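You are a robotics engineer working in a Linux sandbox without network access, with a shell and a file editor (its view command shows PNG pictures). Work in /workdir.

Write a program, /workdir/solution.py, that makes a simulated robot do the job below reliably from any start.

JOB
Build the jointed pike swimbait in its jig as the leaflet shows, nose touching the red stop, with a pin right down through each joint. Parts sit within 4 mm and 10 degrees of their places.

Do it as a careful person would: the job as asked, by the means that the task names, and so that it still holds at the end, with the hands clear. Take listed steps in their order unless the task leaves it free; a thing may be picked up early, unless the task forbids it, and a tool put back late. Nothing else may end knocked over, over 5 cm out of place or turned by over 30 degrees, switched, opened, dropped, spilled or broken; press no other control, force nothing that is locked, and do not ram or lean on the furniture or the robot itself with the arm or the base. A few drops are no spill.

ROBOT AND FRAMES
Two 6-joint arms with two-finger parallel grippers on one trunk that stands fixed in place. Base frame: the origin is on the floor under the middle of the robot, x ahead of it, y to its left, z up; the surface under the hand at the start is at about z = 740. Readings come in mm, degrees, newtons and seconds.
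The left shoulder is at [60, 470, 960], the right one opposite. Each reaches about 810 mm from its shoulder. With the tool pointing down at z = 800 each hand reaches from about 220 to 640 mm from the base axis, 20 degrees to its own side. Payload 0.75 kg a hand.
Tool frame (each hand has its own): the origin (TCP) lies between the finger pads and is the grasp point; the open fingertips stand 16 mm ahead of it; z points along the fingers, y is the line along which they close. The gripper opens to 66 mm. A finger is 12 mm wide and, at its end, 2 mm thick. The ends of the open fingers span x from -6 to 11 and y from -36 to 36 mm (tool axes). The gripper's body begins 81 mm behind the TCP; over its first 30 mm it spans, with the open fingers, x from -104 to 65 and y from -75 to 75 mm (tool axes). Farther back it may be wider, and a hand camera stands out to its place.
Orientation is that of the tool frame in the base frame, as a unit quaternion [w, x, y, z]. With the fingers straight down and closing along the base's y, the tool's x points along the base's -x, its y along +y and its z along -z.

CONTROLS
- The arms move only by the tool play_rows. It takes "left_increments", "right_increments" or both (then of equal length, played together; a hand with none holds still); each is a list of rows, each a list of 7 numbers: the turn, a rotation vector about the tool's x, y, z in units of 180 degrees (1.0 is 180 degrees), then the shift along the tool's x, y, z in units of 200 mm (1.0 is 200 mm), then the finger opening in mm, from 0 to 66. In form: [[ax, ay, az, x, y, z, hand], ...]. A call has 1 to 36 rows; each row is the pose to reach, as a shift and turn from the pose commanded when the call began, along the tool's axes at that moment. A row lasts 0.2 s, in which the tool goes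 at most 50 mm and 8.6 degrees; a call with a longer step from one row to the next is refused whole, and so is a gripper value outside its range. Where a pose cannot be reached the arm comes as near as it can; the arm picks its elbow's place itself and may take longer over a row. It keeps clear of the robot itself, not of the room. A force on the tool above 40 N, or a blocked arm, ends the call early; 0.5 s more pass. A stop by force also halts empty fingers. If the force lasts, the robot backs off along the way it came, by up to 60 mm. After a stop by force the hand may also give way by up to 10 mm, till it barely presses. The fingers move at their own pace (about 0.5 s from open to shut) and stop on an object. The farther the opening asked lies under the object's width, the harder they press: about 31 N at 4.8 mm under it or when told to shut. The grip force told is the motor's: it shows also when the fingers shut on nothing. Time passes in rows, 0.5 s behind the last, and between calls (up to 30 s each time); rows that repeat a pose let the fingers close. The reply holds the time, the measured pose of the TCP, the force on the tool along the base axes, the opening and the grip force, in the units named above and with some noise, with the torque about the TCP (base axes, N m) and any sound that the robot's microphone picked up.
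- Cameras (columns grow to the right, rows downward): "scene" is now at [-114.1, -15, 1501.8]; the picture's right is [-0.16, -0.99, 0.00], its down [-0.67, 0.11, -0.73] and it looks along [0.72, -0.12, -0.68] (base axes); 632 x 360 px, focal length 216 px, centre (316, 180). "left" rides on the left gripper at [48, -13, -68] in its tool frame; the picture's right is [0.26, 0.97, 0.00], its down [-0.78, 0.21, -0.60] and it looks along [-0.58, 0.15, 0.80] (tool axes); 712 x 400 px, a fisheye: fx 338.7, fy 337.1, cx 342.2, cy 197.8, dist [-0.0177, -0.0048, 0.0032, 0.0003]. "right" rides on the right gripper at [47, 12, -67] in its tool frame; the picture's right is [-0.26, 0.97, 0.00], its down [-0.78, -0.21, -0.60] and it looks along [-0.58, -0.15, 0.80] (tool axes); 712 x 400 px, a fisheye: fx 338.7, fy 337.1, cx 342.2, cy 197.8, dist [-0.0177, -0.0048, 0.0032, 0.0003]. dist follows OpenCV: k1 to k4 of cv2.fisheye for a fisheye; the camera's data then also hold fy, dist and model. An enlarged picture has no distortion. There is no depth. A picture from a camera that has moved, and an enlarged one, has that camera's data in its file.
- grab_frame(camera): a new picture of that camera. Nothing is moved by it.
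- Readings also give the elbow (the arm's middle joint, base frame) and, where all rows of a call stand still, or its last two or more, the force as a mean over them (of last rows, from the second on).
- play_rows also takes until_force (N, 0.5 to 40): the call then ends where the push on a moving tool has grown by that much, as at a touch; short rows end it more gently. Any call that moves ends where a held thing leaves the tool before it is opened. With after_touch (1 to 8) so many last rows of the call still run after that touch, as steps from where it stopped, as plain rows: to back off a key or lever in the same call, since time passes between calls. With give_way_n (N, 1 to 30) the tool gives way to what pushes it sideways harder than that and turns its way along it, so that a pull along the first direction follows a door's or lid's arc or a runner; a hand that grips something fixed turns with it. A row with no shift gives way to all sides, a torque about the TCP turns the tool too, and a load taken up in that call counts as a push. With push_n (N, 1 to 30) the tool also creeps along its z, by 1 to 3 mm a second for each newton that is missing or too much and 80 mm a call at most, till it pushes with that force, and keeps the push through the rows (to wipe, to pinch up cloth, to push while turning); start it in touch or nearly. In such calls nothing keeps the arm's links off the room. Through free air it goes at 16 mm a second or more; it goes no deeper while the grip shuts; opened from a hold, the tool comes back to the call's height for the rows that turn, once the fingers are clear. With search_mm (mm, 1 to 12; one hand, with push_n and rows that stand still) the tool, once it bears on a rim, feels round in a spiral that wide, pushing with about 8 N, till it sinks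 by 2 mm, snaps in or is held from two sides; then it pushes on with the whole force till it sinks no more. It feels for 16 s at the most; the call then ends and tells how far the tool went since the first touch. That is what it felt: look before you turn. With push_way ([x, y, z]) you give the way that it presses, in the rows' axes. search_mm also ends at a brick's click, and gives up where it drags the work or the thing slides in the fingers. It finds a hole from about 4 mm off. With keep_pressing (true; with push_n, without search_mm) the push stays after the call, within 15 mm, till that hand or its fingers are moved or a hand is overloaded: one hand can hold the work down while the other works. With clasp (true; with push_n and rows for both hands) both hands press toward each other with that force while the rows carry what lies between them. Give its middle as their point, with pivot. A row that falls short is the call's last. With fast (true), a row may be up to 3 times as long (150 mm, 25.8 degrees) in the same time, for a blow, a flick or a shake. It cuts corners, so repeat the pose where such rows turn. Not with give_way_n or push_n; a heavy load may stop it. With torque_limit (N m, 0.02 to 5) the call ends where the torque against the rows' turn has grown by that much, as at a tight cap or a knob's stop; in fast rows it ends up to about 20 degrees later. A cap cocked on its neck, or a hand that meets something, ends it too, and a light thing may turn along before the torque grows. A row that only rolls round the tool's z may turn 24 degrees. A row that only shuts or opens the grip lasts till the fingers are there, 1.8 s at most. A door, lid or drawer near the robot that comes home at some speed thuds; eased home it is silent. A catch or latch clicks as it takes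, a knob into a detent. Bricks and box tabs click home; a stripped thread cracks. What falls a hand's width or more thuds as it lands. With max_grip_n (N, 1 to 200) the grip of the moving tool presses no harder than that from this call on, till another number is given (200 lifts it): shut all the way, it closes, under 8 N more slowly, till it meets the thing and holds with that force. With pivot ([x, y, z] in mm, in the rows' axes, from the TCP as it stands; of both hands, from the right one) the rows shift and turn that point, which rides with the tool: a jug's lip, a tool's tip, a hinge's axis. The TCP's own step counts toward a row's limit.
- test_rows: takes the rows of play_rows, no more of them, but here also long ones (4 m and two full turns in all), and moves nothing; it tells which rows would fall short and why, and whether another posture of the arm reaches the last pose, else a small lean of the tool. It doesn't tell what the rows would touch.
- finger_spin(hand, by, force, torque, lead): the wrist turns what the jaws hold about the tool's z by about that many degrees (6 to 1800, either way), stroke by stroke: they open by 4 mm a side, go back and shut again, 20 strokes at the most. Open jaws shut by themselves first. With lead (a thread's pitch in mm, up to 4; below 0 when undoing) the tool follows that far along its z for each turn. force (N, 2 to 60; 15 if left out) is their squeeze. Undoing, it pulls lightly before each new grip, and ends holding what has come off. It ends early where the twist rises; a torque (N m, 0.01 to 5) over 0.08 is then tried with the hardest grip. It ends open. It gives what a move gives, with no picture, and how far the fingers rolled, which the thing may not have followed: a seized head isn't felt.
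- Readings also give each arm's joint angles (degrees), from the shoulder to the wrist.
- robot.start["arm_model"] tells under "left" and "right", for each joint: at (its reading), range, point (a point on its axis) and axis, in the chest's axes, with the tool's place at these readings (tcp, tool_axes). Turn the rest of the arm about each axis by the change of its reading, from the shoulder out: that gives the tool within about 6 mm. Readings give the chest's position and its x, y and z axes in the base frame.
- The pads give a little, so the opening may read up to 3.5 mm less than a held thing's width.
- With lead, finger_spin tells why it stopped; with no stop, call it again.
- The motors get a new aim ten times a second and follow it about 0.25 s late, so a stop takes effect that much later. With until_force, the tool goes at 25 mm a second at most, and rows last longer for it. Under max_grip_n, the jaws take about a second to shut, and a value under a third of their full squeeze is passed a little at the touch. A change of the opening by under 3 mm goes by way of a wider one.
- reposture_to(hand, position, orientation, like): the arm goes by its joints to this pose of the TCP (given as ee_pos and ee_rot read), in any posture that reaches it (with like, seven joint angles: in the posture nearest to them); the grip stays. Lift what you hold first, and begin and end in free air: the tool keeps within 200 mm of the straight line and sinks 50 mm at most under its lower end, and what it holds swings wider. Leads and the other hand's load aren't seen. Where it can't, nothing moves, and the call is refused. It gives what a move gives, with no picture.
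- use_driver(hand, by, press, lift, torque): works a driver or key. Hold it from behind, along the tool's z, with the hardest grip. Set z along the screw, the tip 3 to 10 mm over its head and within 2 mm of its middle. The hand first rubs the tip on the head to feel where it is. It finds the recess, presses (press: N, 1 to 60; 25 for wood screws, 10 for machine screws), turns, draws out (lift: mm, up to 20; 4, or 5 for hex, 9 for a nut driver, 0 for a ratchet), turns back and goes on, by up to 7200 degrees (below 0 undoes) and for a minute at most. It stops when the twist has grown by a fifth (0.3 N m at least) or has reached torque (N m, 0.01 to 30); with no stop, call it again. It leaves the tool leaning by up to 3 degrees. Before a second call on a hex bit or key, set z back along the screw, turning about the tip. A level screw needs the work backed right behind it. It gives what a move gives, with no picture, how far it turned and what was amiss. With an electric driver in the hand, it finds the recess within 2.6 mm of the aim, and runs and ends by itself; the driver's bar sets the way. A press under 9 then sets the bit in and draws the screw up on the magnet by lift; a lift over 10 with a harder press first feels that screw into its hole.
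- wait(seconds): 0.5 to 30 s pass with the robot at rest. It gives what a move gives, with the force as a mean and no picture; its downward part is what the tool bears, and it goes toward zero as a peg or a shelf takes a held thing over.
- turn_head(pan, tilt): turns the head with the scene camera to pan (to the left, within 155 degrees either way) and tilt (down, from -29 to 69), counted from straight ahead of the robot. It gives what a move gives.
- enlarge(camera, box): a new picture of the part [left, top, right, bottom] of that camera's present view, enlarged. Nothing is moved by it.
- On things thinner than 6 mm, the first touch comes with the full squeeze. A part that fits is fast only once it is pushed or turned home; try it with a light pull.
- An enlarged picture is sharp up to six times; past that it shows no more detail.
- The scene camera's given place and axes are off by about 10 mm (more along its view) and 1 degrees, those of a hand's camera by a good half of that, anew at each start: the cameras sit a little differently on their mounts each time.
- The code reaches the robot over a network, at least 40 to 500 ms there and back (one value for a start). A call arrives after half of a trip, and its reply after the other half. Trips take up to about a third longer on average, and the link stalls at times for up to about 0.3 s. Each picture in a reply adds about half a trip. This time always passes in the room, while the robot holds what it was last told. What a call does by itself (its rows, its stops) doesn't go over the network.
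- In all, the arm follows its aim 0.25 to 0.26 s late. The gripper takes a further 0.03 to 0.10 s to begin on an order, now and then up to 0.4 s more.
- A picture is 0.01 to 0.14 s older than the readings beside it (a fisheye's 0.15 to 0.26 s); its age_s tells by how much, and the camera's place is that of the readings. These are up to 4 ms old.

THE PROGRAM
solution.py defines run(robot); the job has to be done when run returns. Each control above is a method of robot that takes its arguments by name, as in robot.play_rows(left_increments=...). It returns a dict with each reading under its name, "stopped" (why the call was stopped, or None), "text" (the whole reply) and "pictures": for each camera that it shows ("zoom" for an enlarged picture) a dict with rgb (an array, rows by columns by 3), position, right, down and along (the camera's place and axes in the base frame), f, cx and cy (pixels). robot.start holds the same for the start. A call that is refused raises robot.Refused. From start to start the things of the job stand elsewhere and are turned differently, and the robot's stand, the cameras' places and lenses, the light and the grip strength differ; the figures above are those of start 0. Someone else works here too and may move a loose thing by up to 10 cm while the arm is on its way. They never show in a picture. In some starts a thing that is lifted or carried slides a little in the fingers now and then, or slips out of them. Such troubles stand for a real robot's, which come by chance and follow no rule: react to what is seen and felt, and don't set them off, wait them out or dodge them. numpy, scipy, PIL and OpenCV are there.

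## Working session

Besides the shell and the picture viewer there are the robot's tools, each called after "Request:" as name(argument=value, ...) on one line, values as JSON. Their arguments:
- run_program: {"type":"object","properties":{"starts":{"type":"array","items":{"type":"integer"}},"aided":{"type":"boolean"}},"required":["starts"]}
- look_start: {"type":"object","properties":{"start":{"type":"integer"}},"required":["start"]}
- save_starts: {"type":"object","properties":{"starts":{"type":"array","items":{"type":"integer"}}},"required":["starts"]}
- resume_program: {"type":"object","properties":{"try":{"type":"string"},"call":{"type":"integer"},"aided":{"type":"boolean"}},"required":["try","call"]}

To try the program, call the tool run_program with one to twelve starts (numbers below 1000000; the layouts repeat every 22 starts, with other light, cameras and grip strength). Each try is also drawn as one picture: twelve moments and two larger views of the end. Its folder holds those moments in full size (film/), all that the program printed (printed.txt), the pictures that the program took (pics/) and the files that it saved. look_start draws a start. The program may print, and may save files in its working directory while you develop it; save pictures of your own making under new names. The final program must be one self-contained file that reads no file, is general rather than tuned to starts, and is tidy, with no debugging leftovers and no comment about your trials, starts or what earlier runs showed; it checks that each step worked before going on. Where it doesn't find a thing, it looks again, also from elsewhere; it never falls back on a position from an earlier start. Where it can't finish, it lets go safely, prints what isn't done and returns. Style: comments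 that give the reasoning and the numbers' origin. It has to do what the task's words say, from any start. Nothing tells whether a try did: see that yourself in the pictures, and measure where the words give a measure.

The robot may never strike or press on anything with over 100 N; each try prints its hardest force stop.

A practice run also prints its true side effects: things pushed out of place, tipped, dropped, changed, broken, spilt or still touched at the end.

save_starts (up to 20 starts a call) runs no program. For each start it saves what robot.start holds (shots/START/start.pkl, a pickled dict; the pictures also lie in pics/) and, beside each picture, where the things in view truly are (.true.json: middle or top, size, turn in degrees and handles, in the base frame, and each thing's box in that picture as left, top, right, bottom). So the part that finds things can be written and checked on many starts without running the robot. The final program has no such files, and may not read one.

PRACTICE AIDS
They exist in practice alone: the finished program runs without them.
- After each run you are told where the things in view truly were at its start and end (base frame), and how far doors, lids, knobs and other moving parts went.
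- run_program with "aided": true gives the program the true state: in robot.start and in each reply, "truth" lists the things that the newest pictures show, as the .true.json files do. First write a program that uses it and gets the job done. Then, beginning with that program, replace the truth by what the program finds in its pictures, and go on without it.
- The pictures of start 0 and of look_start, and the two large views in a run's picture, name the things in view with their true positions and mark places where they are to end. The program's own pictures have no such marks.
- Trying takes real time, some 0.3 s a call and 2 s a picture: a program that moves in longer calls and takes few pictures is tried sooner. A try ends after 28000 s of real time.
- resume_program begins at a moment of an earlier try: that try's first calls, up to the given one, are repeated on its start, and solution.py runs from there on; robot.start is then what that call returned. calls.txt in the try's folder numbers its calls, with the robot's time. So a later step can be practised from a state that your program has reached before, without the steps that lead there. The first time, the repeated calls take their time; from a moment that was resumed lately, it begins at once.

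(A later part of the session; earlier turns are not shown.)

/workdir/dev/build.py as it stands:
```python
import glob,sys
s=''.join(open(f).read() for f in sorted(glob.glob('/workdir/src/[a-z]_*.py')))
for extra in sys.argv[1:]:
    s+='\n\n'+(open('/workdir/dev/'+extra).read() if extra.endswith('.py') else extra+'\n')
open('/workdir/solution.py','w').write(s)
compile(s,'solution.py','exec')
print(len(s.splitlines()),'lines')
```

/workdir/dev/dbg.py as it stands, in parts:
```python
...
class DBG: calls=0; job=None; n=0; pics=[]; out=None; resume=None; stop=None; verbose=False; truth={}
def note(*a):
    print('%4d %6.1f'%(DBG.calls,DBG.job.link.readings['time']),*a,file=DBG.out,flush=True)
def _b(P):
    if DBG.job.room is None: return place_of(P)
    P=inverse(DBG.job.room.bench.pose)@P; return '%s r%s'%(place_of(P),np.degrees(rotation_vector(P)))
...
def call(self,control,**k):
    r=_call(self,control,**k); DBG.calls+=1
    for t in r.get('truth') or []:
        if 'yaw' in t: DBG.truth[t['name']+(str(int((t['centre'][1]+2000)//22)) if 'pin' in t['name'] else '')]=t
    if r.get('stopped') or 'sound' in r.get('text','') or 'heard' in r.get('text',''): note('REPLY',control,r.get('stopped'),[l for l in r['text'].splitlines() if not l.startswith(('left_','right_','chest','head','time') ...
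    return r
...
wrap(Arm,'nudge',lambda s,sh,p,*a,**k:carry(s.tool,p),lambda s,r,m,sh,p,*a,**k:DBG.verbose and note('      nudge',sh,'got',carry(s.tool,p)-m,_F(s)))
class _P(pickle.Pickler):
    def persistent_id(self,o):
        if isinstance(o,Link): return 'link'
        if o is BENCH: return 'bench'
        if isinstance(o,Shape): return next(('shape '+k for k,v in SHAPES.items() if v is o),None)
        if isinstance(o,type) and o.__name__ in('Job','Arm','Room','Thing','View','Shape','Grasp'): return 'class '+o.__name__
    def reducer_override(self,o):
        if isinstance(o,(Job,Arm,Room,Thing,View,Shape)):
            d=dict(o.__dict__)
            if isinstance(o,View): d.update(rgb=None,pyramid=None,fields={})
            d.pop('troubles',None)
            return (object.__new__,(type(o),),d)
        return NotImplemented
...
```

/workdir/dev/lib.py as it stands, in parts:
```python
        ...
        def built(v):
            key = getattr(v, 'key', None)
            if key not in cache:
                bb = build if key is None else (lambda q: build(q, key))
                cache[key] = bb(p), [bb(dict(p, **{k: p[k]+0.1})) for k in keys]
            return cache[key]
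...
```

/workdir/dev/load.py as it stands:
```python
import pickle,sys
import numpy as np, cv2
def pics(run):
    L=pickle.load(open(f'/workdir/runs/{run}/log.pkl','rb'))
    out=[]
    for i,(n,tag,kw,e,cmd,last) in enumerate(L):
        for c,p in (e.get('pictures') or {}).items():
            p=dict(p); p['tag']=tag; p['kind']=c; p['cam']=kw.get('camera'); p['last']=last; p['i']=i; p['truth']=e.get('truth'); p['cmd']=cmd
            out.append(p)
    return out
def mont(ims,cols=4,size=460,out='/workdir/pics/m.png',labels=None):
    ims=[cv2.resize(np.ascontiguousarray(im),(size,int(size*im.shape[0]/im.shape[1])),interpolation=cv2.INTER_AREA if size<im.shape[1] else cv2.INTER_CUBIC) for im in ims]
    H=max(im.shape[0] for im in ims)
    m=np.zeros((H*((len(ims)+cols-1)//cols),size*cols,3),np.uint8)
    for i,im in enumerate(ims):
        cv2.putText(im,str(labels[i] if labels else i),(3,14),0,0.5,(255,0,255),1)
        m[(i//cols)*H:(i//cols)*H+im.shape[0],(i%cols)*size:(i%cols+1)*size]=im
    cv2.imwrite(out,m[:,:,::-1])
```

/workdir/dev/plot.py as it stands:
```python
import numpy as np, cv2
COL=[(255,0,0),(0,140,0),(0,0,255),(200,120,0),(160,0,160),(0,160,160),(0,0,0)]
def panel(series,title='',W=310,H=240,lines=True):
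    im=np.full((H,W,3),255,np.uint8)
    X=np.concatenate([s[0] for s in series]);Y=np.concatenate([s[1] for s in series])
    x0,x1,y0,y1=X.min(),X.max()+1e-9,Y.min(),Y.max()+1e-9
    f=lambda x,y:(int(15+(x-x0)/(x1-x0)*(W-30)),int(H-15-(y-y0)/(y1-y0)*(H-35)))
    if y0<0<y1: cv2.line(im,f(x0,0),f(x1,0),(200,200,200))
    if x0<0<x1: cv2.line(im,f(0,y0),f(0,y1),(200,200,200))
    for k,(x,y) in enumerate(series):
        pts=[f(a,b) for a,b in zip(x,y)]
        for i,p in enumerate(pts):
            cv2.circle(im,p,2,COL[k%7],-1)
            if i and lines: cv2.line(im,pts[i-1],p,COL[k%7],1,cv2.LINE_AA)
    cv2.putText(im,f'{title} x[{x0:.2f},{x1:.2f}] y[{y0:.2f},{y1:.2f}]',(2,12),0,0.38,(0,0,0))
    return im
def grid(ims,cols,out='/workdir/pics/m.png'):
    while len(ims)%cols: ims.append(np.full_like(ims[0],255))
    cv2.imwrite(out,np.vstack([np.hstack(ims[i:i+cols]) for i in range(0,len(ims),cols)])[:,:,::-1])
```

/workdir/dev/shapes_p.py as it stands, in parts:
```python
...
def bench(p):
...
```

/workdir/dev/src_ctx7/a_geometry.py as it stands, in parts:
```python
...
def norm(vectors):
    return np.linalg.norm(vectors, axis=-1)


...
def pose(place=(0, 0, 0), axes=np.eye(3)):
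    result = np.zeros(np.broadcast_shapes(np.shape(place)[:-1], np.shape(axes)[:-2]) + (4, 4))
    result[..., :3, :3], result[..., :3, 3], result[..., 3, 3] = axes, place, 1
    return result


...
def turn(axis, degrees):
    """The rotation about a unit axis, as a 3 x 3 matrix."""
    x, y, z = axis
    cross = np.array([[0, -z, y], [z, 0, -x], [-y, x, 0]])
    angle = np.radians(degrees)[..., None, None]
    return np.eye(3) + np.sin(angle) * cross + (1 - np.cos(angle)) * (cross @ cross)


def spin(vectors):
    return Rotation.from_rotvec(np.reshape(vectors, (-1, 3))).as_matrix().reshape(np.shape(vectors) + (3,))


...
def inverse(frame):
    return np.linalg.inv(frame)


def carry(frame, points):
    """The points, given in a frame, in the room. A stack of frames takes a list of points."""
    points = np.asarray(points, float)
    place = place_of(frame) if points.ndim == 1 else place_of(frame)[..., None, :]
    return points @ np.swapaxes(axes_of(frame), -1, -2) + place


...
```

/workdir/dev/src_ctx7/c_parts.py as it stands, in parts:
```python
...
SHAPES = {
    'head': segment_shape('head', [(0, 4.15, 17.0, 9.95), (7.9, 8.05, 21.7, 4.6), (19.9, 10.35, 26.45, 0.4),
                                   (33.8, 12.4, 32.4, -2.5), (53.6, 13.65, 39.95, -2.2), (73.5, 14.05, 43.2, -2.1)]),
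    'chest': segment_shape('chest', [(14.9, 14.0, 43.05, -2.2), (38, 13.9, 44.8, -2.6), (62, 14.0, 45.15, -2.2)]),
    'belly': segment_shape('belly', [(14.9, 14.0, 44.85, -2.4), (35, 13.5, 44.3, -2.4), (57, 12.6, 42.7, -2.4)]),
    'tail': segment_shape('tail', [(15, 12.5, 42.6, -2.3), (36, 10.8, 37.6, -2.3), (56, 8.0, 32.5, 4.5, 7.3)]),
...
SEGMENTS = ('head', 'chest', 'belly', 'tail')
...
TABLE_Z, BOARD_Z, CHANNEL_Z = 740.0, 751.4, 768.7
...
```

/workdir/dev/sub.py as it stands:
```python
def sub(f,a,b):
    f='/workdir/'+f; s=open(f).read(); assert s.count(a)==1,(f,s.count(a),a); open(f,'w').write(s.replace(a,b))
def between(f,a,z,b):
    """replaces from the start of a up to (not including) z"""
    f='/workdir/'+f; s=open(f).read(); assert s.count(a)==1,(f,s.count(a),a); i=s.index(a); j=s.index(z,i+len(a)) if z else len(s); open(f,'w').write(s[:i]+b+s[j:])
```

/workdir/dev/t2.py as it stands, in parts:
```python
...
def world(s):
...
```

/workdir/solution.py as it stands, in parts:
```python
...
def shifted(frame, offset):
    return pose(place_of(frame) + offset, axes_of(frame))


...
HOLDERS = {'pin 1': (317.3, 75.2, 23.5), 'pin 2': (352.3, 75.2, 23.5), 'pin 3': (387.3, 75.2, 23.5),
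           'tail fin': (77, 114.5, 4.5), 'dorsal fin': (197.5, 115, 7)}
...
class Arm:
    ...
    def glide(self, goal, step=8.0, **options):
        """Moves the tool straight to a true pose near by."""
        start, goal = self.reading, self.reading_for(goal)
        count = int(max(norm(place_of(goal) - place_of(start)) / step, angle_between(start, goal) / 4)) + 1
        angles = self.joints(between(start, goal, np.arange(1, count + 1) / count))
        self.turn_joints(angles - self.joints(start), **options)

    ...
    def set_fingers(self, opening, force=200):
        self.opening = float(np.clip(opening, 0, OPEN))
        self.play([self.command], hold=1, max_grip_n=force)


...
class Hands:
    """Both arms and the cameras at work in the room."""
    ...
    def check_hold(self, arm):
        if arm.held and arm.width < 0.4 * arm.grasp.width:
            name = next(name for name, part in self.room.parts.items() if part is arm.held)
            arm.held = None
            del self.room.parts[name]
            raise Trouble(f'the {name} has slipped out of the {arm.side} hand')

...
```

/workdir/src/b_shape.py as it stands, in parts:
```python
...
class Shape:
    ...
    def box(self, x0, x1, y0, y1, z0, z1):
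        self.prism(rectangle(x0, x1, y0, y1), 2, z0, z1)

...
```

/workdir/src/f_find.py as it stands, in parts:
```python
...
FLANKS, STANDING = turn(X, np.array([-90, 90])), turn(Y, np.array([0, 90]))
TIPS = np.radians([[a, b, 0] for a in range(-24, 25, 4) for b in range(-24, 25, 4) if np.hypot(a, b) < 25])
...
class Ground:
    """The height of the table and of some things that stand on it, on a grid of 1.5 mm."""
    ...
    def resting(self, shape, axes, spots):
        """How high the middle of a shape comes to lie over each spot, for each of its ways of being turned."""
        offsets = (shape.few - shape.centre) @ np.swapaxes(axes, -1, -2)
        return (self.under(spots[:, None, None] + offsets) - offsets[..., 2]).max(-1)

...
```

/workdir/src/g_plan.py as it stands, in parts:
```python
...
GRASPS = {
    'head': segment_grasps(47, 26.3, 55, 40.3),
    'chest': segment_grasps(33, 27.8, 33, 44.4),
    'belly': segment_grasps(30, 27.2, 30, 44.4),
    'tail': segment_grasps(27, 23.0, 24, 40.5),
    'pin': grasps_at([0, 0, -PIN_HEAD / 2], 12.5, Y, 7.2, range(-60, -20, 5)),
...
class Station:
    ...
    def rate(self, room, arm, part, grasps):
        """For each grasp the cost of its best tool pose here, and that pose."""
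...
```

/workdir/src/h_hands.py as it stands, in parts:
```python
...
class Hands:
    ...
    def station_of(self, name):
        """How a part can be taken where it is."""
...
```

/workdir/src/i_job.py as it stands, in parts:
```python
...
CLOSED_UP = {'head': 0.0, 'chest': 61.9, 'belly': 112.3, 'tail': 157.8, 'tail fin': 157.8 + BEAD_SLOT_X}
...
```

```bash
cd /workdir && cat /tmp/t1_*.txt | awk '{m=0; for(i=4;i<=7;i++) if($i>m) m=$i; printf "%s %s %s %s %s %ss | ", $1,$2,$3,m,$(NF-2),$NF}'
```

```text
12 head OK 0.81 15/16 17.7s | 12 chest OK 0.85 1/0 18.0s | 12 belly OK 0.78 1/0 15.3s | 12 tail OK 0.75 1/0 14.9s | 18 head OK 0.73 91/90 15.0s | 18 chest OK 0.81 1/0 15.6s | 18 belly OK 0.80 89/90 14.9s | 18 tail OK 0.78 1/0 15.0s | 2 head OK 0.79 1/0 15.9s | 2 chest OK 0.70 0/0 15.5s | 2 belly OK 0.73 18/17 19.3s | 2 tail OK 0.67 91/90 14.7s | 3 head OK 0.74 19/18 20.4s | 3 chest OK 0.77 1/0 17.2s | 3 belly OK 0.78 0/0 15.7s | 3 tail OK 0.75 1/0 11.5s | 4 head OK 0.81 8/8 8.1s | 4 chest OK 0.72 2/0 7.3s | 4 belly OK 0.72 2/0 8.2s | 4 tail OK 0.67 1/0 7.2s | 6 head OK 0.65 95/92 17.4s | 6 chest OK 0.74 2/0 14.5s | 6 belly OK 0.74 1/0 15.8s | 6 tail OK 0.72 1/0 18.1s | 7 head OK 0.82 0/0 16.2s | 7 chest OK 0.79 1/0 15.0s | 7 belly OK 0.81 1/0 14.6s | 7 tail OK 0.81 7/7 15.9s | 8 head OK 0.80 0/0 7.9s | 8 chest OK 0.72 17/17 8.1s | 8 belly OK 0.73 21/21 8.6s | 8 tail OK 0.68 1/0 7.2s | 9 head OK 0.62 92/90 18.2s | 9 chest OK 0.75 1/0 15.2s | 9 belly OK 0.75 0/0 16.3s | 9 tail OK 0.71 0/0 14.0s | 10 head OK 0.69 1/0 15.8s | 10 chest OK 0.68 91/90 16.2s | 10 belly OK 0.82 1/0 15.2s | 10 tail OK 0.74 0/0 15.8s | 
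```

```bash
cd /workdir && cat > /tmp/e.py <<'EOF'
exec(open('/workdir/dev/sub.py').read())
sub('dev/dbg.py',"class _P(pickle.Pickler):","""DBG.drop=(); DBG.dropped=set(); DBG.spread=25
_fetch=Hands.fetch
def fetch(s,name,goal):
    arm=_fetch(s,name,goal)
    if name in DBG.drop and name not in DBG.dropped:
        DBG.dropped.add(name); rng=np.random.default_rng([int(abs(10*s.link.robot.start['left_ee_pos'][0])),int(abs(10*s.link.robot.start['right_ee_pos'][1])),len(s.built)])
        off=rng.uniform(-1,1,3)*[DBG.spread,DBG.spread,0]+[0,0,rng.uniform(5,30)]
        if name in HOLDERS: off[0]=-abs(off[0])-DBG.spread
        arm.glide(shifted(arm.tool,off)); note('DROP',name,_b(arm.held.pose))
        arm.set_fingers(arm.width+12); s.link.call('wait',seconds=1); arm.set_fingers(0); s.check_hold(arm)
    return arm
Hands.fetch=fetch
class _P(pickle.Pickler):""")
EOF
python3 /tmp/e.py && python3 dev/build.py dbg.py "DBG.drop=SEGMENTS" && tail -3 solution.py && cp -r src dev/src_ctx9a
```

```text
2426 lines


DBG.drop=SEGMENTS
```

Request:
run_program(starts=[88,89], aided=true)

```text
start 88: the program ran to its end; ended at 1834 s after 600 calls; force stops 0; side effects: none; picture: runs/032_start88/film.png
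truly, at the start (base frame, mm): pike head middle [379.0, 300.0, 761.0], turned -109.0 degrees; pike chest segment middle [467.0, 223.0, 773.0], turned -5.0 degrees; pike belly segment middle [389.0, 1.0, 762.0], turned -178.0 degrees; pike tail segment middle [585.0, 369.0, 772.0], turned 75.0 degrees; tail fin middle [600.0, 72.0, 774.0], turned -90.0 degrees; dorsal fin middle [600.0, -22.0, 779.0], turned -90.0 degrees; swimbait jig middle [485.0, 47.0, 771.0], turned -90.0 degrees; swimbait board middle [530.0, 50.0, 756.0], turned -90.0 degrees; black lead middle [521.0, -415.0, 742.0]
truly, at the end (base frame, mm): pike head middle [482.0, 137.0, 790.0], turned -89.0 degrees; pike chest segment middle [484.0, 81.0, 791.0], turned -88.0 degrees; pike belly segment middle [559.0, 99.0, 764.0], turned -141.0 degrees; pike tail segment middle [585.0, 369.0, 772.0], turned 75.0 degrees; hinge pin middle [559.0, -174.0, 772.0], turned -90.0 degrees; hinge pin middle [559.0, -209.0, 772.0], turned -90.0 degrees; tail fin middle [600.0, 72.0, 774.0], turned -90.0 degrees; dorsal fin middle [600.0, -22.0, 779.0], turned -90.0 degrees; yellow lead middle [520.0, 515.0, 742.0]; black lead middle [521.0, 600.0, 742.0]; yellow lead middle [520.0, -500.0, 742.0]; black lead middle [521.0, -415.0, 742.0]; yellow plug middle [648.0, 535.0, 747.0], turned -90.0 degrees; yellow plug middle [648.0, 495.0, 747.0], turned -90.0 degrees; black plug middle [646.0, 580.0, 747.0], turned -90.0 degrees; black plug middle [646.0, 620.0, 747.0], turned -90.0 degrees
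head: the head has slipped out of the left hand
chest: the chest has slipped out of the left hand
chest: the chest is nowhere to be seen
chest: the chest is nowhere to be seen
belly: the belly has slipped out of the right hand
belly: no hand can bring the belly to its place
belly: no hand can bring the belly to its place
belly: no hand can bring the belly to its place
belly: no hand can bring the belly to its place
belly: no hand can bring the belly to its place
belly: no hand can bring the belly to its place
belly: no hand can bring the belly to its place
Not done: the belly is not in; the pin 2 is not in; the tail is not in; the pin 3 is not in; the tail fin is not in; the dorsal fin is not in.

start 89: the program ran to its end; ended at 405 s after 105 calls; force stops 0; side effects: none; picture: runs/032_start89/film.png
truly, at the start (base frame, mm): pike head middle [455.0, 333.0, 772.0], turned -76.0 degrees; pike chest segment middle [609.0, 330.0, 773.0], turned -9.0 degrees; pike belly segment middle [442.0, -223.0, 773.0], turned 150.0 degrees; pike tail segment middle [519.0, 341.0, 772.0], turned -115.0 degrees; tail fin middle [600.0, 72.0, 774.0], turned -90.0 degrees; dorsal fin middle [600.0, -22.0, 779.0], turned -90.0 degrees; swimbait jig middle [485.0, 47.0, 771.0], turned -90.0 degrees; swimbait board middle [530.0, 50.0, 756.0], turned -90.0 degrees
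truly, at the end (base frame, mm): pike head middle [557.0, 117.0, 763.0], turned -103.0 degrees; pike chest segment middle [609.0, 330.0, 773.0], turned -9.0 degrees; pike belly segment middle [442.0, -223.0, 773.0], turned 150.0 degrees; pike tail segment middle [519.0, 341.0, 772.0], turned -115.0 degrees; hinge pin middle [559.0, -139.0, 772.0], turned -90.0 degrees; hinge pin middle [559.0, -174.0, 772.0], turned -90.0 degrees; hinge pin middle [559.0, -209.0, 772.0], turned -90.0 degrees; tail fin middle [600.0, 72.0, 774.0], turned -90.0 degrees; dorsal fin middle [600.0, -22.0, 779.0], turned -90.0 degrees; yellow lead middle [520.0, 515.0, 742.0]; yellow lead middle [520.0, -500.0, 742.0]; black lead middle [521.0, 600.0, 742.0]; black lead middle [521.0, -415.0, 742.0]; yellow plug middle [648.0, 535.0, 747.0], turned -90.0 degrees; black plug middle [646.0, 580.0, 747.0], turned -90.0 degrees; yellow plug middle [648.0, 495.0, 747.0], turned -90.0 degrees
head: the head has slipped out of the left hand
head: the head has slipped out of the left hand
head: no hand can bring the head to its place
head: no hand can bring the head to its place
head: no hand can bring the head to its place
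head: no hand can bring the head to its place
head: no hand can bring the head to its place
head: no hand can bring the head to its place
Not done: the head is not in; the chest is not in; the pin 1 is not in; the belly is not in; the pin 2 is not in; the tail is not in; the pin 3 is not in; the tail fin is not in; the dorsal fin is not in.
```

```bash
cd /workdir && for r in 032_start88 032_start89; do grep "DROP\|FIND\|FOUND\|TRUE \|identify\|TROUBLE\|take \|CHECKPOINT" runs/$r/log.txt | sed 's/  */ /g; s/\[ /[/g' | cut -c1-150 | head -75; echo; done
```

```text
 6 7.7 identify [2] [-110.5 -112. -2.3] 0.73 head centre [-124. -105.5 -7.1] yaw -19 tilt 1
 6 7.7 identify [2] [-50.1 -4.6 -2.3] r[0.68 chest centre [-46.3 -17.9 5. ] yaw 86 tilt 2
 7 7.7 identify [3] [176.4 -94.2 -2.3] r[0.72 belly centre [175.5 -93.8 -8.4] yaw -88 tilt 1
 8 7.7 identify [4] [-196.1 108.6 -2.3] 0.61 tail centre [-192.6 101.4 2.1] yaw 165 tilt 2
 22 59.2 === CHECKPOINT head real 68 cpu 23
 22 59.2 take head left at [47. 0. 22.] tilt 10 camera up
 43 89.4 DROP head [25.6 -4.7 77.8] r[-3.6 -1.9 0. ]
 46 93.3 TROUBLE the head has slipped out of the left hand
 49 96.8 === CHECKPOINT head real 99 cpu 25
 49 96.8 FIND head
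 49 96.8 TRUE head [55. 6. 14.] y-12 t93;
 51 100.6 identify [14] [71.8 29.8 -2.3] r[-0. 0.60 head centre [54.5 4.9 15.5] yaw -9 tilt 96
 55 111.8 identify [15, 16] [57.6 8.5 15.5] r[-0. 0.45 head centre [55.1 5.8 13.9] yaw -11 tilt 95
 55 111.8 identify [16, 15] [58.2 5.1 15.5] r[-0. 0.47 head centre [55.2 5.9 13.9] yaw -11 tilt 95
 57 142.4 identify [17] [67.8 29. -2.3] r[-0. 0.67 head centre [55.2 7.9 12.7] yaw -11 tilt 95
 61 153.4 identify [18, 19] [59.3 9.8 12.7] r[-0. 0.46 head centre [55.3 6. 13.7] yaw -12 tilt 94
 61 153.4 identify [19, 18] [58.7 3.7 12.7] r[-0. 0.48 head centre [55.3 6. 13.7] yaw -12 tilt 94
 72 194.2 identify [26] [65.6 31.1 -2.3] r[-0. 0.58 head centre [55.2 6.6 13.7] yaw -12 tilt 93
 76 204.7 identify [27, 28] [59.6 8.6 13.7] r[-0. 0.50 head centre [55.5 6. 13.7] yaw -12 tilt 94
 76 204.7 identify [28, 27] [58.6 4.7 13.7] r[-0. 0.50 head centre [55.5 6. 13.8] yaw -12 tilt 94
 80 241.9 identify [29] [31.1 6.4 -2.3] r[-0. 0.41 head centre [53.1 4.6 14. ] yaw -11 tilt 97
 86 260.3 identify [30, 31] [58.4 9.1 14. ] r[-0. 0.48 head centre [55.1 5.9 13.9] yaw -11 tilt 94
 86 260.3 identify [31, 30] [58.8 5.3 14. ] r[-0. 0.49 head centre [55.1 5.9 14. ] yaw -11 tilt 94
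 88 288.3 identify [32] [50.2 -2.3 -2.3] r[-0. 0.45 head centre [53.4 3.9 16.3] yaw 1 tilt 86
 88 288.3 TROUBLE the left hand finds no place to look from
 94 310.3 identify [33, 34] [71.9 4.6 16.3] r[-0. 0.57 head centre [55. 6.1 13.8] yaw -11 tilt 94
 94 310.3 identify [34, 33] [63.9 8.5 16.3] r[-0. 0.52 head centre [55. 6. 13.8] yaw -11 tilt 94
 94 310.3 FOUND head [55. 6.1 13.8]
 94 310.3 TRUE head [55. 6. 14.] y-12 t93;
 94 310.3 take head left at [55. 0. 20.1] tilt 43 camera up
 115 373.5 take head left at [47. 0. 22.] tilt 50 camera up
 145 410.7 === CHECKPOINT chest real 514 cpu 180
 145 410.7 take chest left at [33. 0. 22.] tilt 19 camera down
 158 430.9 DROP chest [65.6 -2.1 63.7] r[0.1 -0.2 0.4]
 161 434.7 TROUBLE the chest has slipped out of the left hand
 164 438.2 === CHECKPOINT chest real 536 cpu 182
 167 442.0 FIND chest
 167 442.0 TRUE chest seg [108. 3. 20.] y96 t91;
 168 442.0 identify [48] [98.9 24.4 -2.3] r[-0. 0.61 chest centre [108.3 3.7 19.6] yaw 95 tilt 96
 172 452.5 identify [49, 50] [100.5 15.5 19.6] r[0.42 chest centre [108. 3.4 20.4] yaw 96 tilt 92
 172 452.5 identify [50, 49] [100.3 5.4 19.6] r[0.23 chest centre [97. 6.6 25.2] yaw -175 tilt 86
 174 482.4 identify [51] [99.7 24.4 -2.3] r[-0. 0.65 chest centre [108. 4.4 19.6] yaw 96 tilt 93
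 178 493.0 identify [52, 53] [100.7 15.8 19.6] r[0.41 chest centre [108. 3.4 20.5] yaw 96 tilt 92
 178 493.0 identify [53, 52] [101.2 4.9 19.6] r[0.24 chest centre [96.9 6.2 24.3] yaw -172 tilt 85
 180 522.5 identify [54] [105.8 8.2 -2.3] r[0.71 chest centre [107.8 4.4 19.7] yaw 96 tilt 90
 184 532.6 identify [55, 56] [100.6 15.7 19.7] r[0.42 chest centre [108.1 3.5 20.4] yaw 96 tilt 92
 184 532.6 identify [56, 55] [101.3 4.7 19.7] r[0.25 chest centre [109.2 4. 17.7] yaw 97 tilt 19
 194 574.7 identify [62] [130.3 40.8 -2.3] r[0.52 chest centre [108.2 3.1 20.7] yaw 96 tilt 92
 199 586.6 identify [63, 64] [100.4 15.6 20.7] r[0.47 chest centre [108.2 3.3 20.3] yaw 96 tilt 92
 199 586.6 identify [64, 63] [94.3 9.5 20.7] r[-0. 0.49 chest centre [108.2 3.3 20.2] yaw 96 tilt 93
 204 626.6 identify [65] [49.4 21.2 -2.3] r[-0. 0.34 chest centre [90. 19.7 26.9] yaw -1 tilt 10
 210 643.9 identify [66, 67] [95.4 15.7 26.9] r[-0. 0.43 chest centre [108.2 3.5 20.4] yaw 96 tilt 92
 210 643.9 identify [67, 66] [99.4 6.6 26.9] r[-0. 0.27 tail centre [101.1 2.6 26.8] yaw 81 tilt 91
 215 678.9 identify [69] [77.4 8.3 -2.3] r[-0. 0.31 chest centre [102.1 -18.4 29.3] yaw -135 tilt 15
 220 691.8 identify [70, 71] [94.2 9. 29.3] r[-0. 0.34 chest centre [107.3 3.7 18. ] yaw 96 tilt 75
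 220 691.8 identify [71, 70] [95.6 7.8 29.3] r[-0. 0.29 chest centre [109.3 4. 17.8] yaw 95 tilt 22
 226 731.7 identify [73] [136. 58.5 -2.3] r[0.54 chest centre [109.6 6.4 18.4] yaw 96 tilt 93
 230 742.8 identify [74, 75] [101.1 15.8 18.4] r[0.42 chest centre [108.1 3.4 20.3] yaw 96 tilt 92
 230 742.8 identify [75, 74] [101.2 4.7 18.4] r[0.25 tail centre [98.1 9.1 18.4] yaw -75 tilt 119
 260 828.8 TROUBLE the chest is nowhere to be seen
 260 828.8 === CHECKPOINT chest real 978 cpu 384
 263 831.6 FIND chest
 263 831.6 TRUE chest seg [108. 3. 20.] y96 t91;
 264 831.6 identify [89] [98.6 25. -2.3] r[-0. 0.62 chest centre [108.3 4.3 18.9] yaw 95 tilt 95
 268 842.2 identify [90, 91] [101.2 16.4 18.9] r[0.42 chest centre [108. 3.5 20.3] yaw 96 tilt 92
 268 842.2 identify [91, 90] [101.2 4.9 18.9] r[0.24 tail centre [98.6 -0.2 28.9] yaw 110 tilt 14
 270 873.5 identify [92] [99.4 24.9 -2.3] r[-0. 0.64 chest centre [108. 4.5 19.5] yaw 96 tilt 93
 274 884.1 identify [93, 94] [100.8 15.8 19.5] r[0.43 chest centre [108. 3.5 20.5] yaw 96 tilt 91
 274 884.1 identify [94, 93] [101.1 5. 19.5] r[0.24 chest centre [96.9 6.5 24.8] yaw -176 tilt 86
 276 912.3 identify [95] [105.6 8.3 -2.3] r[0.72 chest centre [107.9 4.5 19.6] yaw 96 tilt 90
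 280 922.4 identify [96, 97] [100.4 15.9 19.6] r[0.40 chest centre [108. 3.4 20.5] yaw 96 tilt 92
 280 922.4 identify [97, 96] [101. 4.9 19.6] r[0.25 tail centre [109.3 3.4 8.1] yaw 97 tilt 90
 290 964.0 identify [103] [129.3 40.4 -2.3] r[0.24 chest centre [77.3 -12.4 52. ] yaw 160 tilt 91
 295 977.0 identify [104, 105] [83.5 -1.1 52. ] r[-0. 0.43 chest centre [108.3 3.1 20.3] yaw 96 tilt 91
 295 977.0 identify [105, 104] [99.9 -6.4 52. ] r[-0. 0.47 chest centre [108.3 3.1 20.4] yaw 96 tilt 91

 6 8.2 identify [2] [-152.5 -26.3 -2.3] 0.73 head centre [-157.1 -29.3 4.2] yaw 13 tilt 1
 6 8.2 identify [2] [-165.3 38.4 -2.3] 0.78 tail centre [-164.2 34.4 4. ] yaw -26 tilt 1
 7 8.2 identify [3] [399. -44.4 -2.3] r[0.77 belly centre [400.6 -42. 3.1] yaw -120 tilt 1
 8 8.2 identify [4] [-158. 139.6 -2.3] 0.77 chest centre [-153.9 124.5 5.1] yaw 81 tilt 1
 22 65.9 === CHECKPOINT head real 72 cpu 24
 22 65.9 take head left at [47. 0. 22.] tilt 10 camera up
 36 93.7 DROP head [-12.3 24.5 75. ] r[-1.6 -0. -0.1]
 39 98.6 TROUBLE the head has slipped out of the left hand
 42 102.7 === CHECKPOINT head real 100 cpu 25
 42 102.7 FIND head
 42 102.7 TRUE head [37. 74. -6.] y2 t92;
 44 106.8 identify [14] [39. 77.7 -2.3] r[-0. 0.77 head centre [36.3 73.6 -5.2] yaw 5 tilt 95
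 48 116.2 identify [15, 16] [38.9 77. -5.2] r[-0. 0.62 head centre [36.9 75.3 -6.6] yaw 1 tilt 94
 48 116.2 identify [16, 15] [36.9 75.5 -5.2] r[-0. 0.63 head centre [36.9 75.3 -6.6] yaw 1 tilt 94
 48 116.2 FOUND head [36.9 75.3 -6.6]
 48 116.2 TRUE head [37. 74. -6.] y2 t92;
 48 116.2 take head left at [55. 0. 20.1] tilt 36 camera up
 61 157.1 TROUBLE the head has slipped out of the left hand
 62 158.1 TROUBLE the left arm was stopped (stopped in row 1 (left hand): the held thing left the tool; the commanded pose is now the measured one)
 62 158.1 === CHECKPOINT head real 161 cpu 51
 62 158.1 FIND head
 62 158.1 TRUE head [60. 72. -6.] y-13 t92;
 64 162.3 identify [19] [62.8 75.1 -2.3] r[-0. 0.70 head centre [58.2 71.7 -5.1] yaw -10 tilt 94
 68 171.9 identify [20, 21] [61.2 74.8 -5.1] r[-0. 0.60 head centre [59.1 72.7 -5.8] yaw -14 tilt 95
 68 171.9 identify [21, 20] [59.3 74. -5.1] r[-0. 0.60 head centre [59.1 72.7 -5.8] yaw -14 tilt 95
 68 171.9 FOUND head [59.1 72.7 -5.8]
 68 171.9 TRUE head [60. 72. -6.] y-13 t92;
 68 171.9 TROUBLE no hand can bring the head to its place
 69 197.9 === CHECKPOINT head real 212 cpu 76
 69 197.9 FIND head
 69 197.9 TRUE head [60. 72. -6.] y-13 t92;
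 71 202.3 identify [22] [62.8 75. -2.3] r[-0. 0.70 head centre [58.2 71.7 -5.1] yaw -11 tilt 94
 75 211.9 identify [23, 24] [61. 74.9 -5.1] r[-0. 0.61 head centre [59.2 72.6 -5.8] yaw -14 tilt 95
 75 211.9 identify [24, 23] [59. 74.1 -5.1] r[-0. 0.60 head centre [59.1 72.6 -5.8] yaw -14 tilt 95
 75 211.9 FOUND head [59.2 72.6 -5.8]
 75 211.9 TRUE head [60. 72. -6.] y-13 t92;
 75 211.9 TROUBLE no hand can bring the head to its place
 76 237.6 === CHECKPOINT head real 275 cpu 102
 76 237.6 FIND head
 76 237.6 TRUE head [60. 72. -6.] y-13 t92;
 78 242.0 identify [25] [62.9 75.2 -2.3] r[-0. 0.67 head centre [57.9 71.4 -5.1] yaw -10 tilt 93
 82 251.8 identify [26, 27] [61.5 74.4 -5.1] r[-0. 0.59 head centre [59.2 72.7 -5.9] yaw -14 tilt 95
 82 251.8 identify [27, 26] [59.4 74.5 -5.1] r[-0. 0.57 head centre [59.2 72.7 -5.9] yaw -14 tilt 95
 82 251.8 FOUND head [59.2 72.7 -5.9]
 82 251.8 TRUE head [60. 72. -6.] y-13 t92;
 82 251.8 TROUBLE no hand can bring the head to its place
 83 278.3 === CHECKPOINT head real 339 cpu 128
 83 278.3 FIND head
 83 278.3 TRUE head [60. 72. -6.] y-13 t92;
 85 282.7 identify [28] [63. 75.1 -2.3] r[-0. 0.68 head centre [58.1 71.7 -5.1] yaw -10 tilt 93
 89 292.4 identify [29, 30] [60.9 74.8 -5.1] r[-0. 0.60 head centre [59.2 72.7 -5.9] yaw -14 tilt 95
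 89 292.4 identify [30, 29] [59.1 74.1 -5.1] r[-0. 0.59 head centre [59.2 72.7 -5.9] yaw -14 tilt 95
 89 292.4 FOUND head [59.2 72.7 -5.9]
 89 292.4 TRUE head [60. 72. -6.] y-13 t92;
 89 292.4 TROUBLE no hand can bring the head to its place
 90 318.4 === CHECKPOINT head real 406 cpu 154
 90 318.4 FIND head
 90 318.4 TRUE head [60. 72. -6.] y-13 t92;
 92 322.8 identify [31] [63. 75.1 -2.3] r[-0. 0.70 head centre [58.4 71.6 -5.1] yaw -11 tilt 93
 96 332.8 identify [32, 33] [61.1 74.6 -5.1] r[-0. 0.59 head centre [59.1 72.7 -5.8] yaw -14 tilt 95
 96 332.8 identify [33, 32] [59.6 73.7 -5.1] r[-0. 0.60 head centre [59.1 72.7 -5.8] yaw -14 tilt 95
 96 332.8 FOUND head [59.1 72.7 -5.8]
 96 332.8 TRUE head [60. 72. -6.] y-13 t92;
 96 332.8 TROUBLE no hand can bring the head to its place
 97 359.1 === CHECKPOINT head real 462 cpu 180
 97 359.1 FIND head
 97 359.1 TRUE head [60. 72. -6.] y-13 t92;
 99 363.6 identify [34] [62.9 75.2 -2.3] r[-0. 0.69 head centre [58.2 71.6 -5.1] yaw -11 tilt 93
 103 373.6 identify [35, 36] [61.2 74.5 -5.1] r[-0. 0.61 head centre [59.1 72.6 -5.7] yaw -14 tilt 95
 103 373.6 identify [36, 35] [59. 74.2 -5.1] r[-0. 0.60 head centre [59.1 72.6 -5.7] yaw -14 tilt 95
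 103 373.6 FOUND head [59.1 72.6 -5.7]
 103 373.6 TRUE head [60. 72. -6.] y-13 t92;
 103 373.6 TROUBLE no hand can bring the head to its place
 105 405.3 === CHECKPOINT end
```

View /workdir/runs/032_start88/film.png

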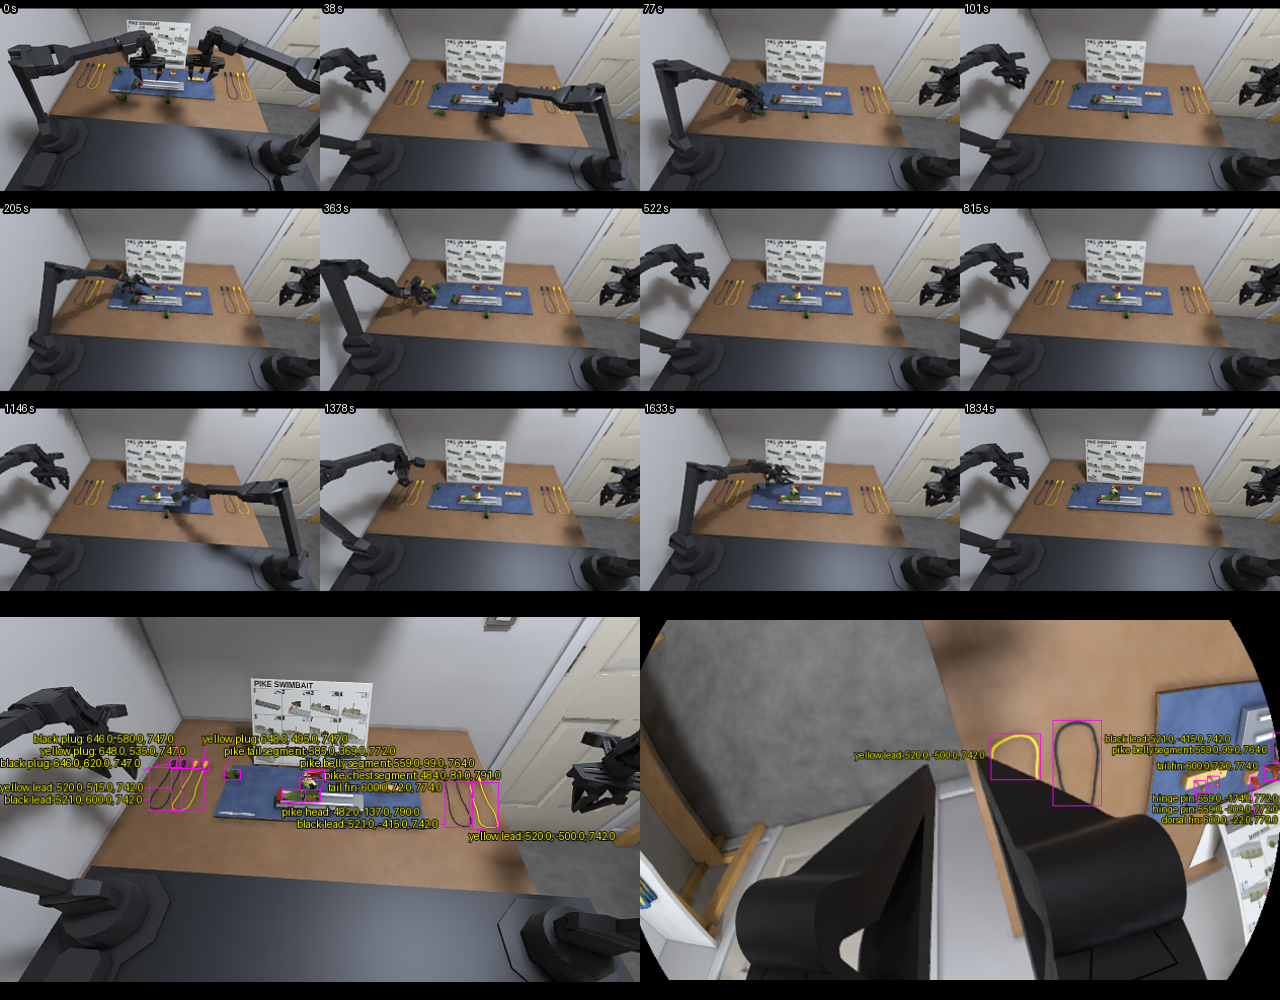

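```bash
cd /workdir && cat dev/base.py | head -60; cat dev/show.py; cat dev/t2.py; python3 dev/show.py 032_start88 4 330 15 16 49 50
```

```text
import sys, pickle, json, time, os, glob
sys.path.insert(0, '/workdir/dev')
from load import pics, mont
for f in sorted(glob.glob('/workdir/src/[a-z]_*.py')):
    exec(compile(open(f).read(), f, 'exec'))
import plot
np.set_printoptions(precision=2, suppress=True, linewidth=200)
class FakeRobot:
    def __init__(self, s=0): self.start = pickle.load(open(f'/workdir/shots/{s}/start.pkl', 'rb'))
def overlay(view, things, obstacles=(), crop=None, scale=1, margin=25):
    pts = [view.pixels(view.outline(t, [*things, *obstacles])[0]) for t in things]
    im = view.rgb
    lo = np.zeros(2, int)
    if crop:
        a = np.vstack(pts if crop is True else pts[:crop])
        if len(a) > 3:
            c = (a.min(0)+a.max(0))/2; r = (a.max(0)-a.min(0)).max()/2+margin
            lo = (c-r).astype(int); n = int(2*r)
            im = cv2.warpAffine(im, np.c_[np.eye(2), -lo], (n, n)); scale = 712/n
    im = cv2.resize(im, None, fx=scale, fy=scale, interpolation=cv2.INTER_CUBIC)
    for k, p in enumerate(pts):
        for u, v in (p-lo+0.5)*scale-0.5:
            cv2.circle(im, (int(u*8), int(v*8)), 10, [(255, 0, 255), (0, 255, 255), (255, 255, 0), (255, 0, 0), (0, 255, 0), (255,128,0)][k % 6], -1, cv2.LINE_AA, 3)
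    return im
"""python3 dev/show.py RUN cols size idx[r] ... (r = raw, no overlay)"""
exec(open('/workdir/dev/base.py').read())
def load(run):
    P=pickle.load(open(f'/workdir/runs/{run}/pics.pkl','rb'))
    for p in P: p['rgb']=cv2.imdecode(p['rgb'],1)
    return P
def restore(p):
    v=View(p)
    if 'pose' not in p: return v,{}
    v.pose=p['pose']; v.doubt=p['doubt']; v.riders=[(s,at) for s,at in zip([*FINGERS.values()]*2,p['riders'])]
    T={'bench':Thing(BENCH,p['bench'])}; T.update({k:Thing(SHAPES[kind_of(k)],x) for k,x in p['parts'].items()})
    return v,T
if __name__=='__main__' and len(sys.argv)>4:
    P=load(sys.argv[1]); ims=[]
    for a in sys.argv[4:]:
        v,T=restore(P[int(a.rstrip('r'))])
        ims.append(v.rgb if a.endswith('r') or not T else overlay(v,[*T.values(),*(Thing(s,v.pose@at) for s,at in v.riders)]))
    mont(ims,int(sys.argv[2]),int(sys.argv[3]),labels=sys.argv[4:])
exec(open('/workdir/dev/base.py').read())
PLACE={'head':0,'chest':61.7,'belly':111.9,'tail':157.1}
def world(s):
    job=Job(FakeRobot(s))
    sh={4:50,14:50,8:-50}.get(s,0); b=Thing(BENCH,pose([485,175.5+sh,CHANNEL_Z],turn(Z,-90))); room=job.room=Room(b,job.arms)
    th={}
    for c in ['scene','left','right']:
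        for t in json.load(open(f'/workdir/shots/{s}/pics/000_{c}.true.json'))['things']: th[t['name']]=t
    for k,t in th.items():
        if k.startswith('pike'):
            n=k.split()[1]; ax=turn(Z,t['yaw'])@(turn(X,90) if t['tilt']>60 else np.eye(3))
            room.parts[n]=Thing(SHAPES[n],pose(np.array(t['centre'])-ax@SHAPES[n].centre,ax))
    for n,h in HOLDERS.items(): room.parts[n]=Thing(SHAPES[kind_of(n)],b.pose@pose(h))
    return job
def d(arm,tool): q=arm.joints(tool); return '%s t%.0f%s f%.0f e%.0f'%(arm.side[0],angle_of(tool[:3,2],-Z),'^' if tool[2,0]>0 else 'v',arm.freedom(q),q[2])
if __name__=='__main__':
  for s in map(int,sys.argv[1:]):
    job=world(s); room=job.room; B=room.bench.pose; print('start',s)
    for name in STEPS:
        t0=time.time(); kind=kind_of(name); part=room.parts[name]; o=name+':'; final=job.place_for(name)
        if kind in SEGMENTS: goal=Station(final@pose([7 if name=='head' else 20,0,0]))
        else:
            pl=shifted(final,(6 if kind=='pin' else 2)*Z); goal=Station(pl@SPINS if kind=='pin' else pl,sights=ENTRIES[kind][0]-np.outer([1,6,12],Z),lever=15)
        arm=None
        try:
          for n in range(6):
            if arm is None:
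                arm,g,tool=job.plan(name,goal); arm.grasp=g; o+=' take[%s %s sk%.0f]'%(d(arm,tool),g.point.astype(int),angle_of((part.pose@g.pose)[:3,1],tool[:3,1]) if kind!='pin' else 0)
            st,tool,g=job.plan(name,goal,arm); o+=' to[%s]'%d(arm,tool)
            if st is goal: break
            part.pose=st.poses[0]
            if st.rise==0: arm=room.other_than(arm); arm.grasp=g; o+=' hand[%s %s at %s]'%(d(arm,part.pose@g.pose),g.point.astype(int),place_of(part.pose).round())
            else: arm=None
        except Trouble as e: o+=' FAIL'
        part.pose=final; job.built.append(name)
        if kind not in SEGMENTS or 'FAIL' in o or n: print('  ',o,'%.0fs'%(time.time()-t0),flush=True)
```

View /workdir/pics/m.png

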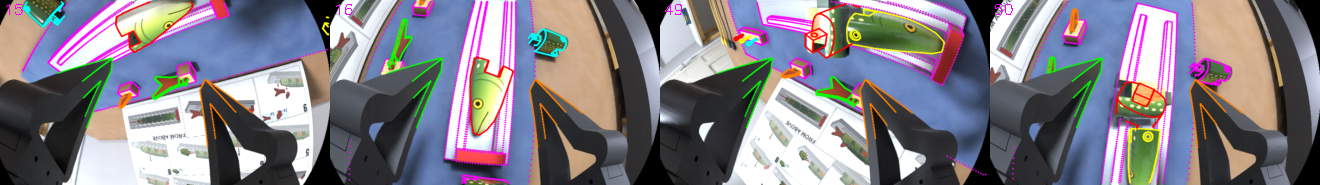

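```bash
cd /workdir && grep -h " track " runs/03[0-2]_*/log.txt runs/02[89]_*/log.txt | sed -E 's/.*track (head|chest|belly|tail fin|tail|pin|dorsal fin).*\] (0\.[0-9]+) .*/\1 \2/' | awk '{k=$1 (NF>2?"fin":""); b=int($NF*20); h[k" "b]++; ks[k]=1} END{for(k in ks){printf "%s:",k; for(b=0;b<20;b++) if(h[k" "b]) printf " %.2f:%d",b/20,h[k" "b]; print ""}}'
cat > dev/t9.py <<'EOF'
"""graspability of fallen segments"""
exec(open('/workdir/dev/t2.py').read().split("if __name__")[0])
def sample(rng,room,name,box):
    G=Ground([t for t in room.things if t is not room.parts.get(name)]); sh=SHAPES[name]
    while True:
        spot=carry(room.bench.pose,[rng.uniform(*box[:2]),rng.uniform(*box[2:]),0])*[1,1,0]
        rest=[*FLANKS,*FLANKS,*STANDING][rng.integers(6)]; ax=turn(Z,rng.uniform(0,360))@rest
        for it in range(8):   # slide downhill
            spots=spot+np.array([[0,0,0],[3,0,0],[-3,0,0],[0,3,0],[0,-3,0]]); A=spin(TIPS)@ax
            H=G.resting(sh,A,spots)+.1*sh.radius*norm(TIPS); i,j=np.unravel_index((H+np.array([0,1,1,1,1])[:,None]).argmin(),H.shape)
            if i==0: break
            spot=spots[i]
        h=H[i,j]-.1*sh.radius*norm(TIPS[j])
        if i==0 and norm(TIPS[j])<.4 and h<CHANNEL_Z+35: return pose(spot+h*Z-A[j]@sh.centre,A[j])
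if __name__=='__main__':
  if len(sys.argv)>3: exec(open(sys.argv[3]).read())
  rng=np.random.default_rng(int(sys.argv[1])); bad=0; N=int(sys.argv[2]); t0=time.time()
  for k in range(N):
    job=world([0,0,4,8][k%4]); room=job.room; name=['head','chest','head','belly','head','tail','chest'][k%7]
    for n in SEGMENTS:
        if SEGMENTS.index(n)<SEGMENTS.index(name): room.parts[n].pose=room.bench.pose@pose([CLOSED_UP[n],0,0]); job.built.append(n)
        elif n!=name: del room.parts[n]
    part=room.parts[name]; part.pose=sample(rng,room,name,(-40,260,-70,110))
    st=job.station_of(name); c=min(st.rate(room,a,part,GRASPS[name]+(AWKWARD[name] if 'AWKWARD' in globals() else []))[0].min() for a in job.arms)
    if not np.isfinite(c):
        bad+=1; P=inverse(room.bench.pose)@part.pose
        print(k,name,carry(P,part.pivot).round(),'x',P[:3,0].round(1),'z',P[:3,2].round(1),flush=True)
  print('bad',bad,'of',N,'%.0fs'%(time.time()-t0))
EOF
python3 dev/t9.py 1 80
```

```text
tail: 0.05:1 0.40:1 0.45:1 0.50:13 0.55:8 0.60:9 0.65:9 0.70:11 0.75:1
tailfin: 0.35:1 0.40:1 0.60:1 0.65:3 0.70:1 0.75:12 0.80:17 0.85:19 0.90:1
chest: 0.45:2 0.50:2 0.55:6 0.60:9 0.65:27 0.70:20 0.75:6 0.80:1
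belly: 0.40:1 0.45:1 0.50:7 0.55:14 0.60:23 0.65:23 0.70:13 0.75:2
pin: 0.25:1 0.40:1 0.50:1 0.55:3 0.60:3 0.65:8 0.70:28 0.75:32 0.80:14 0.85:2
120fin: 0.00:1
118fin: 0.00:1
dorsalfin: 0.70:1 0.75:4 0.80:13
head: 0.05:1 0.35:1 0.40:1 0.45:2 0.50:10 0.55:10 0.60:12 0.65:23 0.70:20 0.75:9 0.80:1 0.85:1Traceback (most recent call last):
  File "/workdir/dev/t9.py", line 19, in <module>
    job=world([0,0,4,8][k%4]); room=job.room; name=['head','chest','head','belly','head','tail','chest'][k%7]
  File "<string>", line 4, in world
  File "/workdir/src/i_job.py", line 23, in __init__
    self.troubles = (Trouble, robot.Refused)
                              ^^^^^^^^^^^^^
AttributeError: 'FakeRobot' object has no attribute 'Refused'
```

```bash
cd /workdir && sed -i 's/^class FakeRobot:/class FakeRobot:\n    Refused = RuntimeError/' dev/base.py && python3 dev/t9.py 1 80; grep -h " track " runs/03[0-2]_*/log.txt runs/02[89]_*/log.txt | grep -E "\] 0\.([0-3]|4[0-4])" | sed 's/  */ /g; s/\[ /[/g' | cut -c1-150
```

```text
5 tail [147.  70.  -6.] x [ 0.6 -0.8 -0.1] z [-0.8 -0.7  0. ]
7 head [-21.  45.  -5.] x [0.8 0.6 0.1] z [ 0.6 -0.8 -0.1]
15 chest [ 5. 17. 34.] x [-0.4 -0.9  0.2] z [ 0.9 -0.5 -0. ]
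21 head [220.  47.  -5.] x [0.9 0.4 0.1] z [ 0.4 -0.9 -0.1]
79 head [ 7. 66. -5.] x [-0.9 -0.4  0.1] z [ 0.4 -0.9 -0.1]
bad 5 of 80 12s
 112 180.0 track pin 1 pics [27] 0.40 [315.7 76. 24.1] r[-2.4 -2.7 -0.1] moved [-0.4 -0.3 0.4 -1.1 -0. -0.1]
 496 816.1 track tail pics [118] 0.44 [157.8 2.5 0.5] r[0.7 0.7 1. ] moved [5. 0.6 0.1 0.1 -2.1 6.2]
 114 185.8 track pin 1 pics [25] 0.25 [317.6 76.5 23.9] r[-2.5 0.2 0.1] moved [0. 0.3 0.1 1.1 -0.6 0.1]
 188 296.6 track belly pics [37] 0.43 [111.8 0.1 0. ] r[0.3 0. 0.9] moved [1.9 -0.2 0. 0. -0.3 0.9]
 234 320.7 track tail pics [50] 0.05 [-166.1 37.9 -20.2] r[0.1 1. 142.2] moved [13.7 1.8 -2.2 0.7 -0.2 5.3]
 337 502.2 track tail fin pics [68] 0.38 [138.8 -18.1 102.6] r[-1.2 4.6 -12.9] moved [-0.1 1.1 0.7 2.9 0.9 0.9]
 339 504.4 track tail fin pics [69] 0.44 [140.3 -11.9 100.5] r[-0.5 1.7 -12.6] moved [6.3 -0.5 -0. -0.1 0.5 1.2]
 58 90.3 track head pics [15] 0.42 [0.7 -1.7 0.2] r[0.1 0.3 1. ] moved [-1.1 -1.5 0.1 0.3 -0.1 1. ]
 24 53.9 track head pics [11] 0.08 [-212.9 72.2 -15.5] r[0.4 -0.1 -36.8] moved [-7.8 1.5 2.1 -0.4 -0.4 -3.3]
 25 54.9 track head pics [12] 0.38 [-68.8 -138.8 -35.6] r[10.4 -5.5 116.8] moved [0.1 2.7 -0.9 -0.5 -0.5 -0.2]
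```

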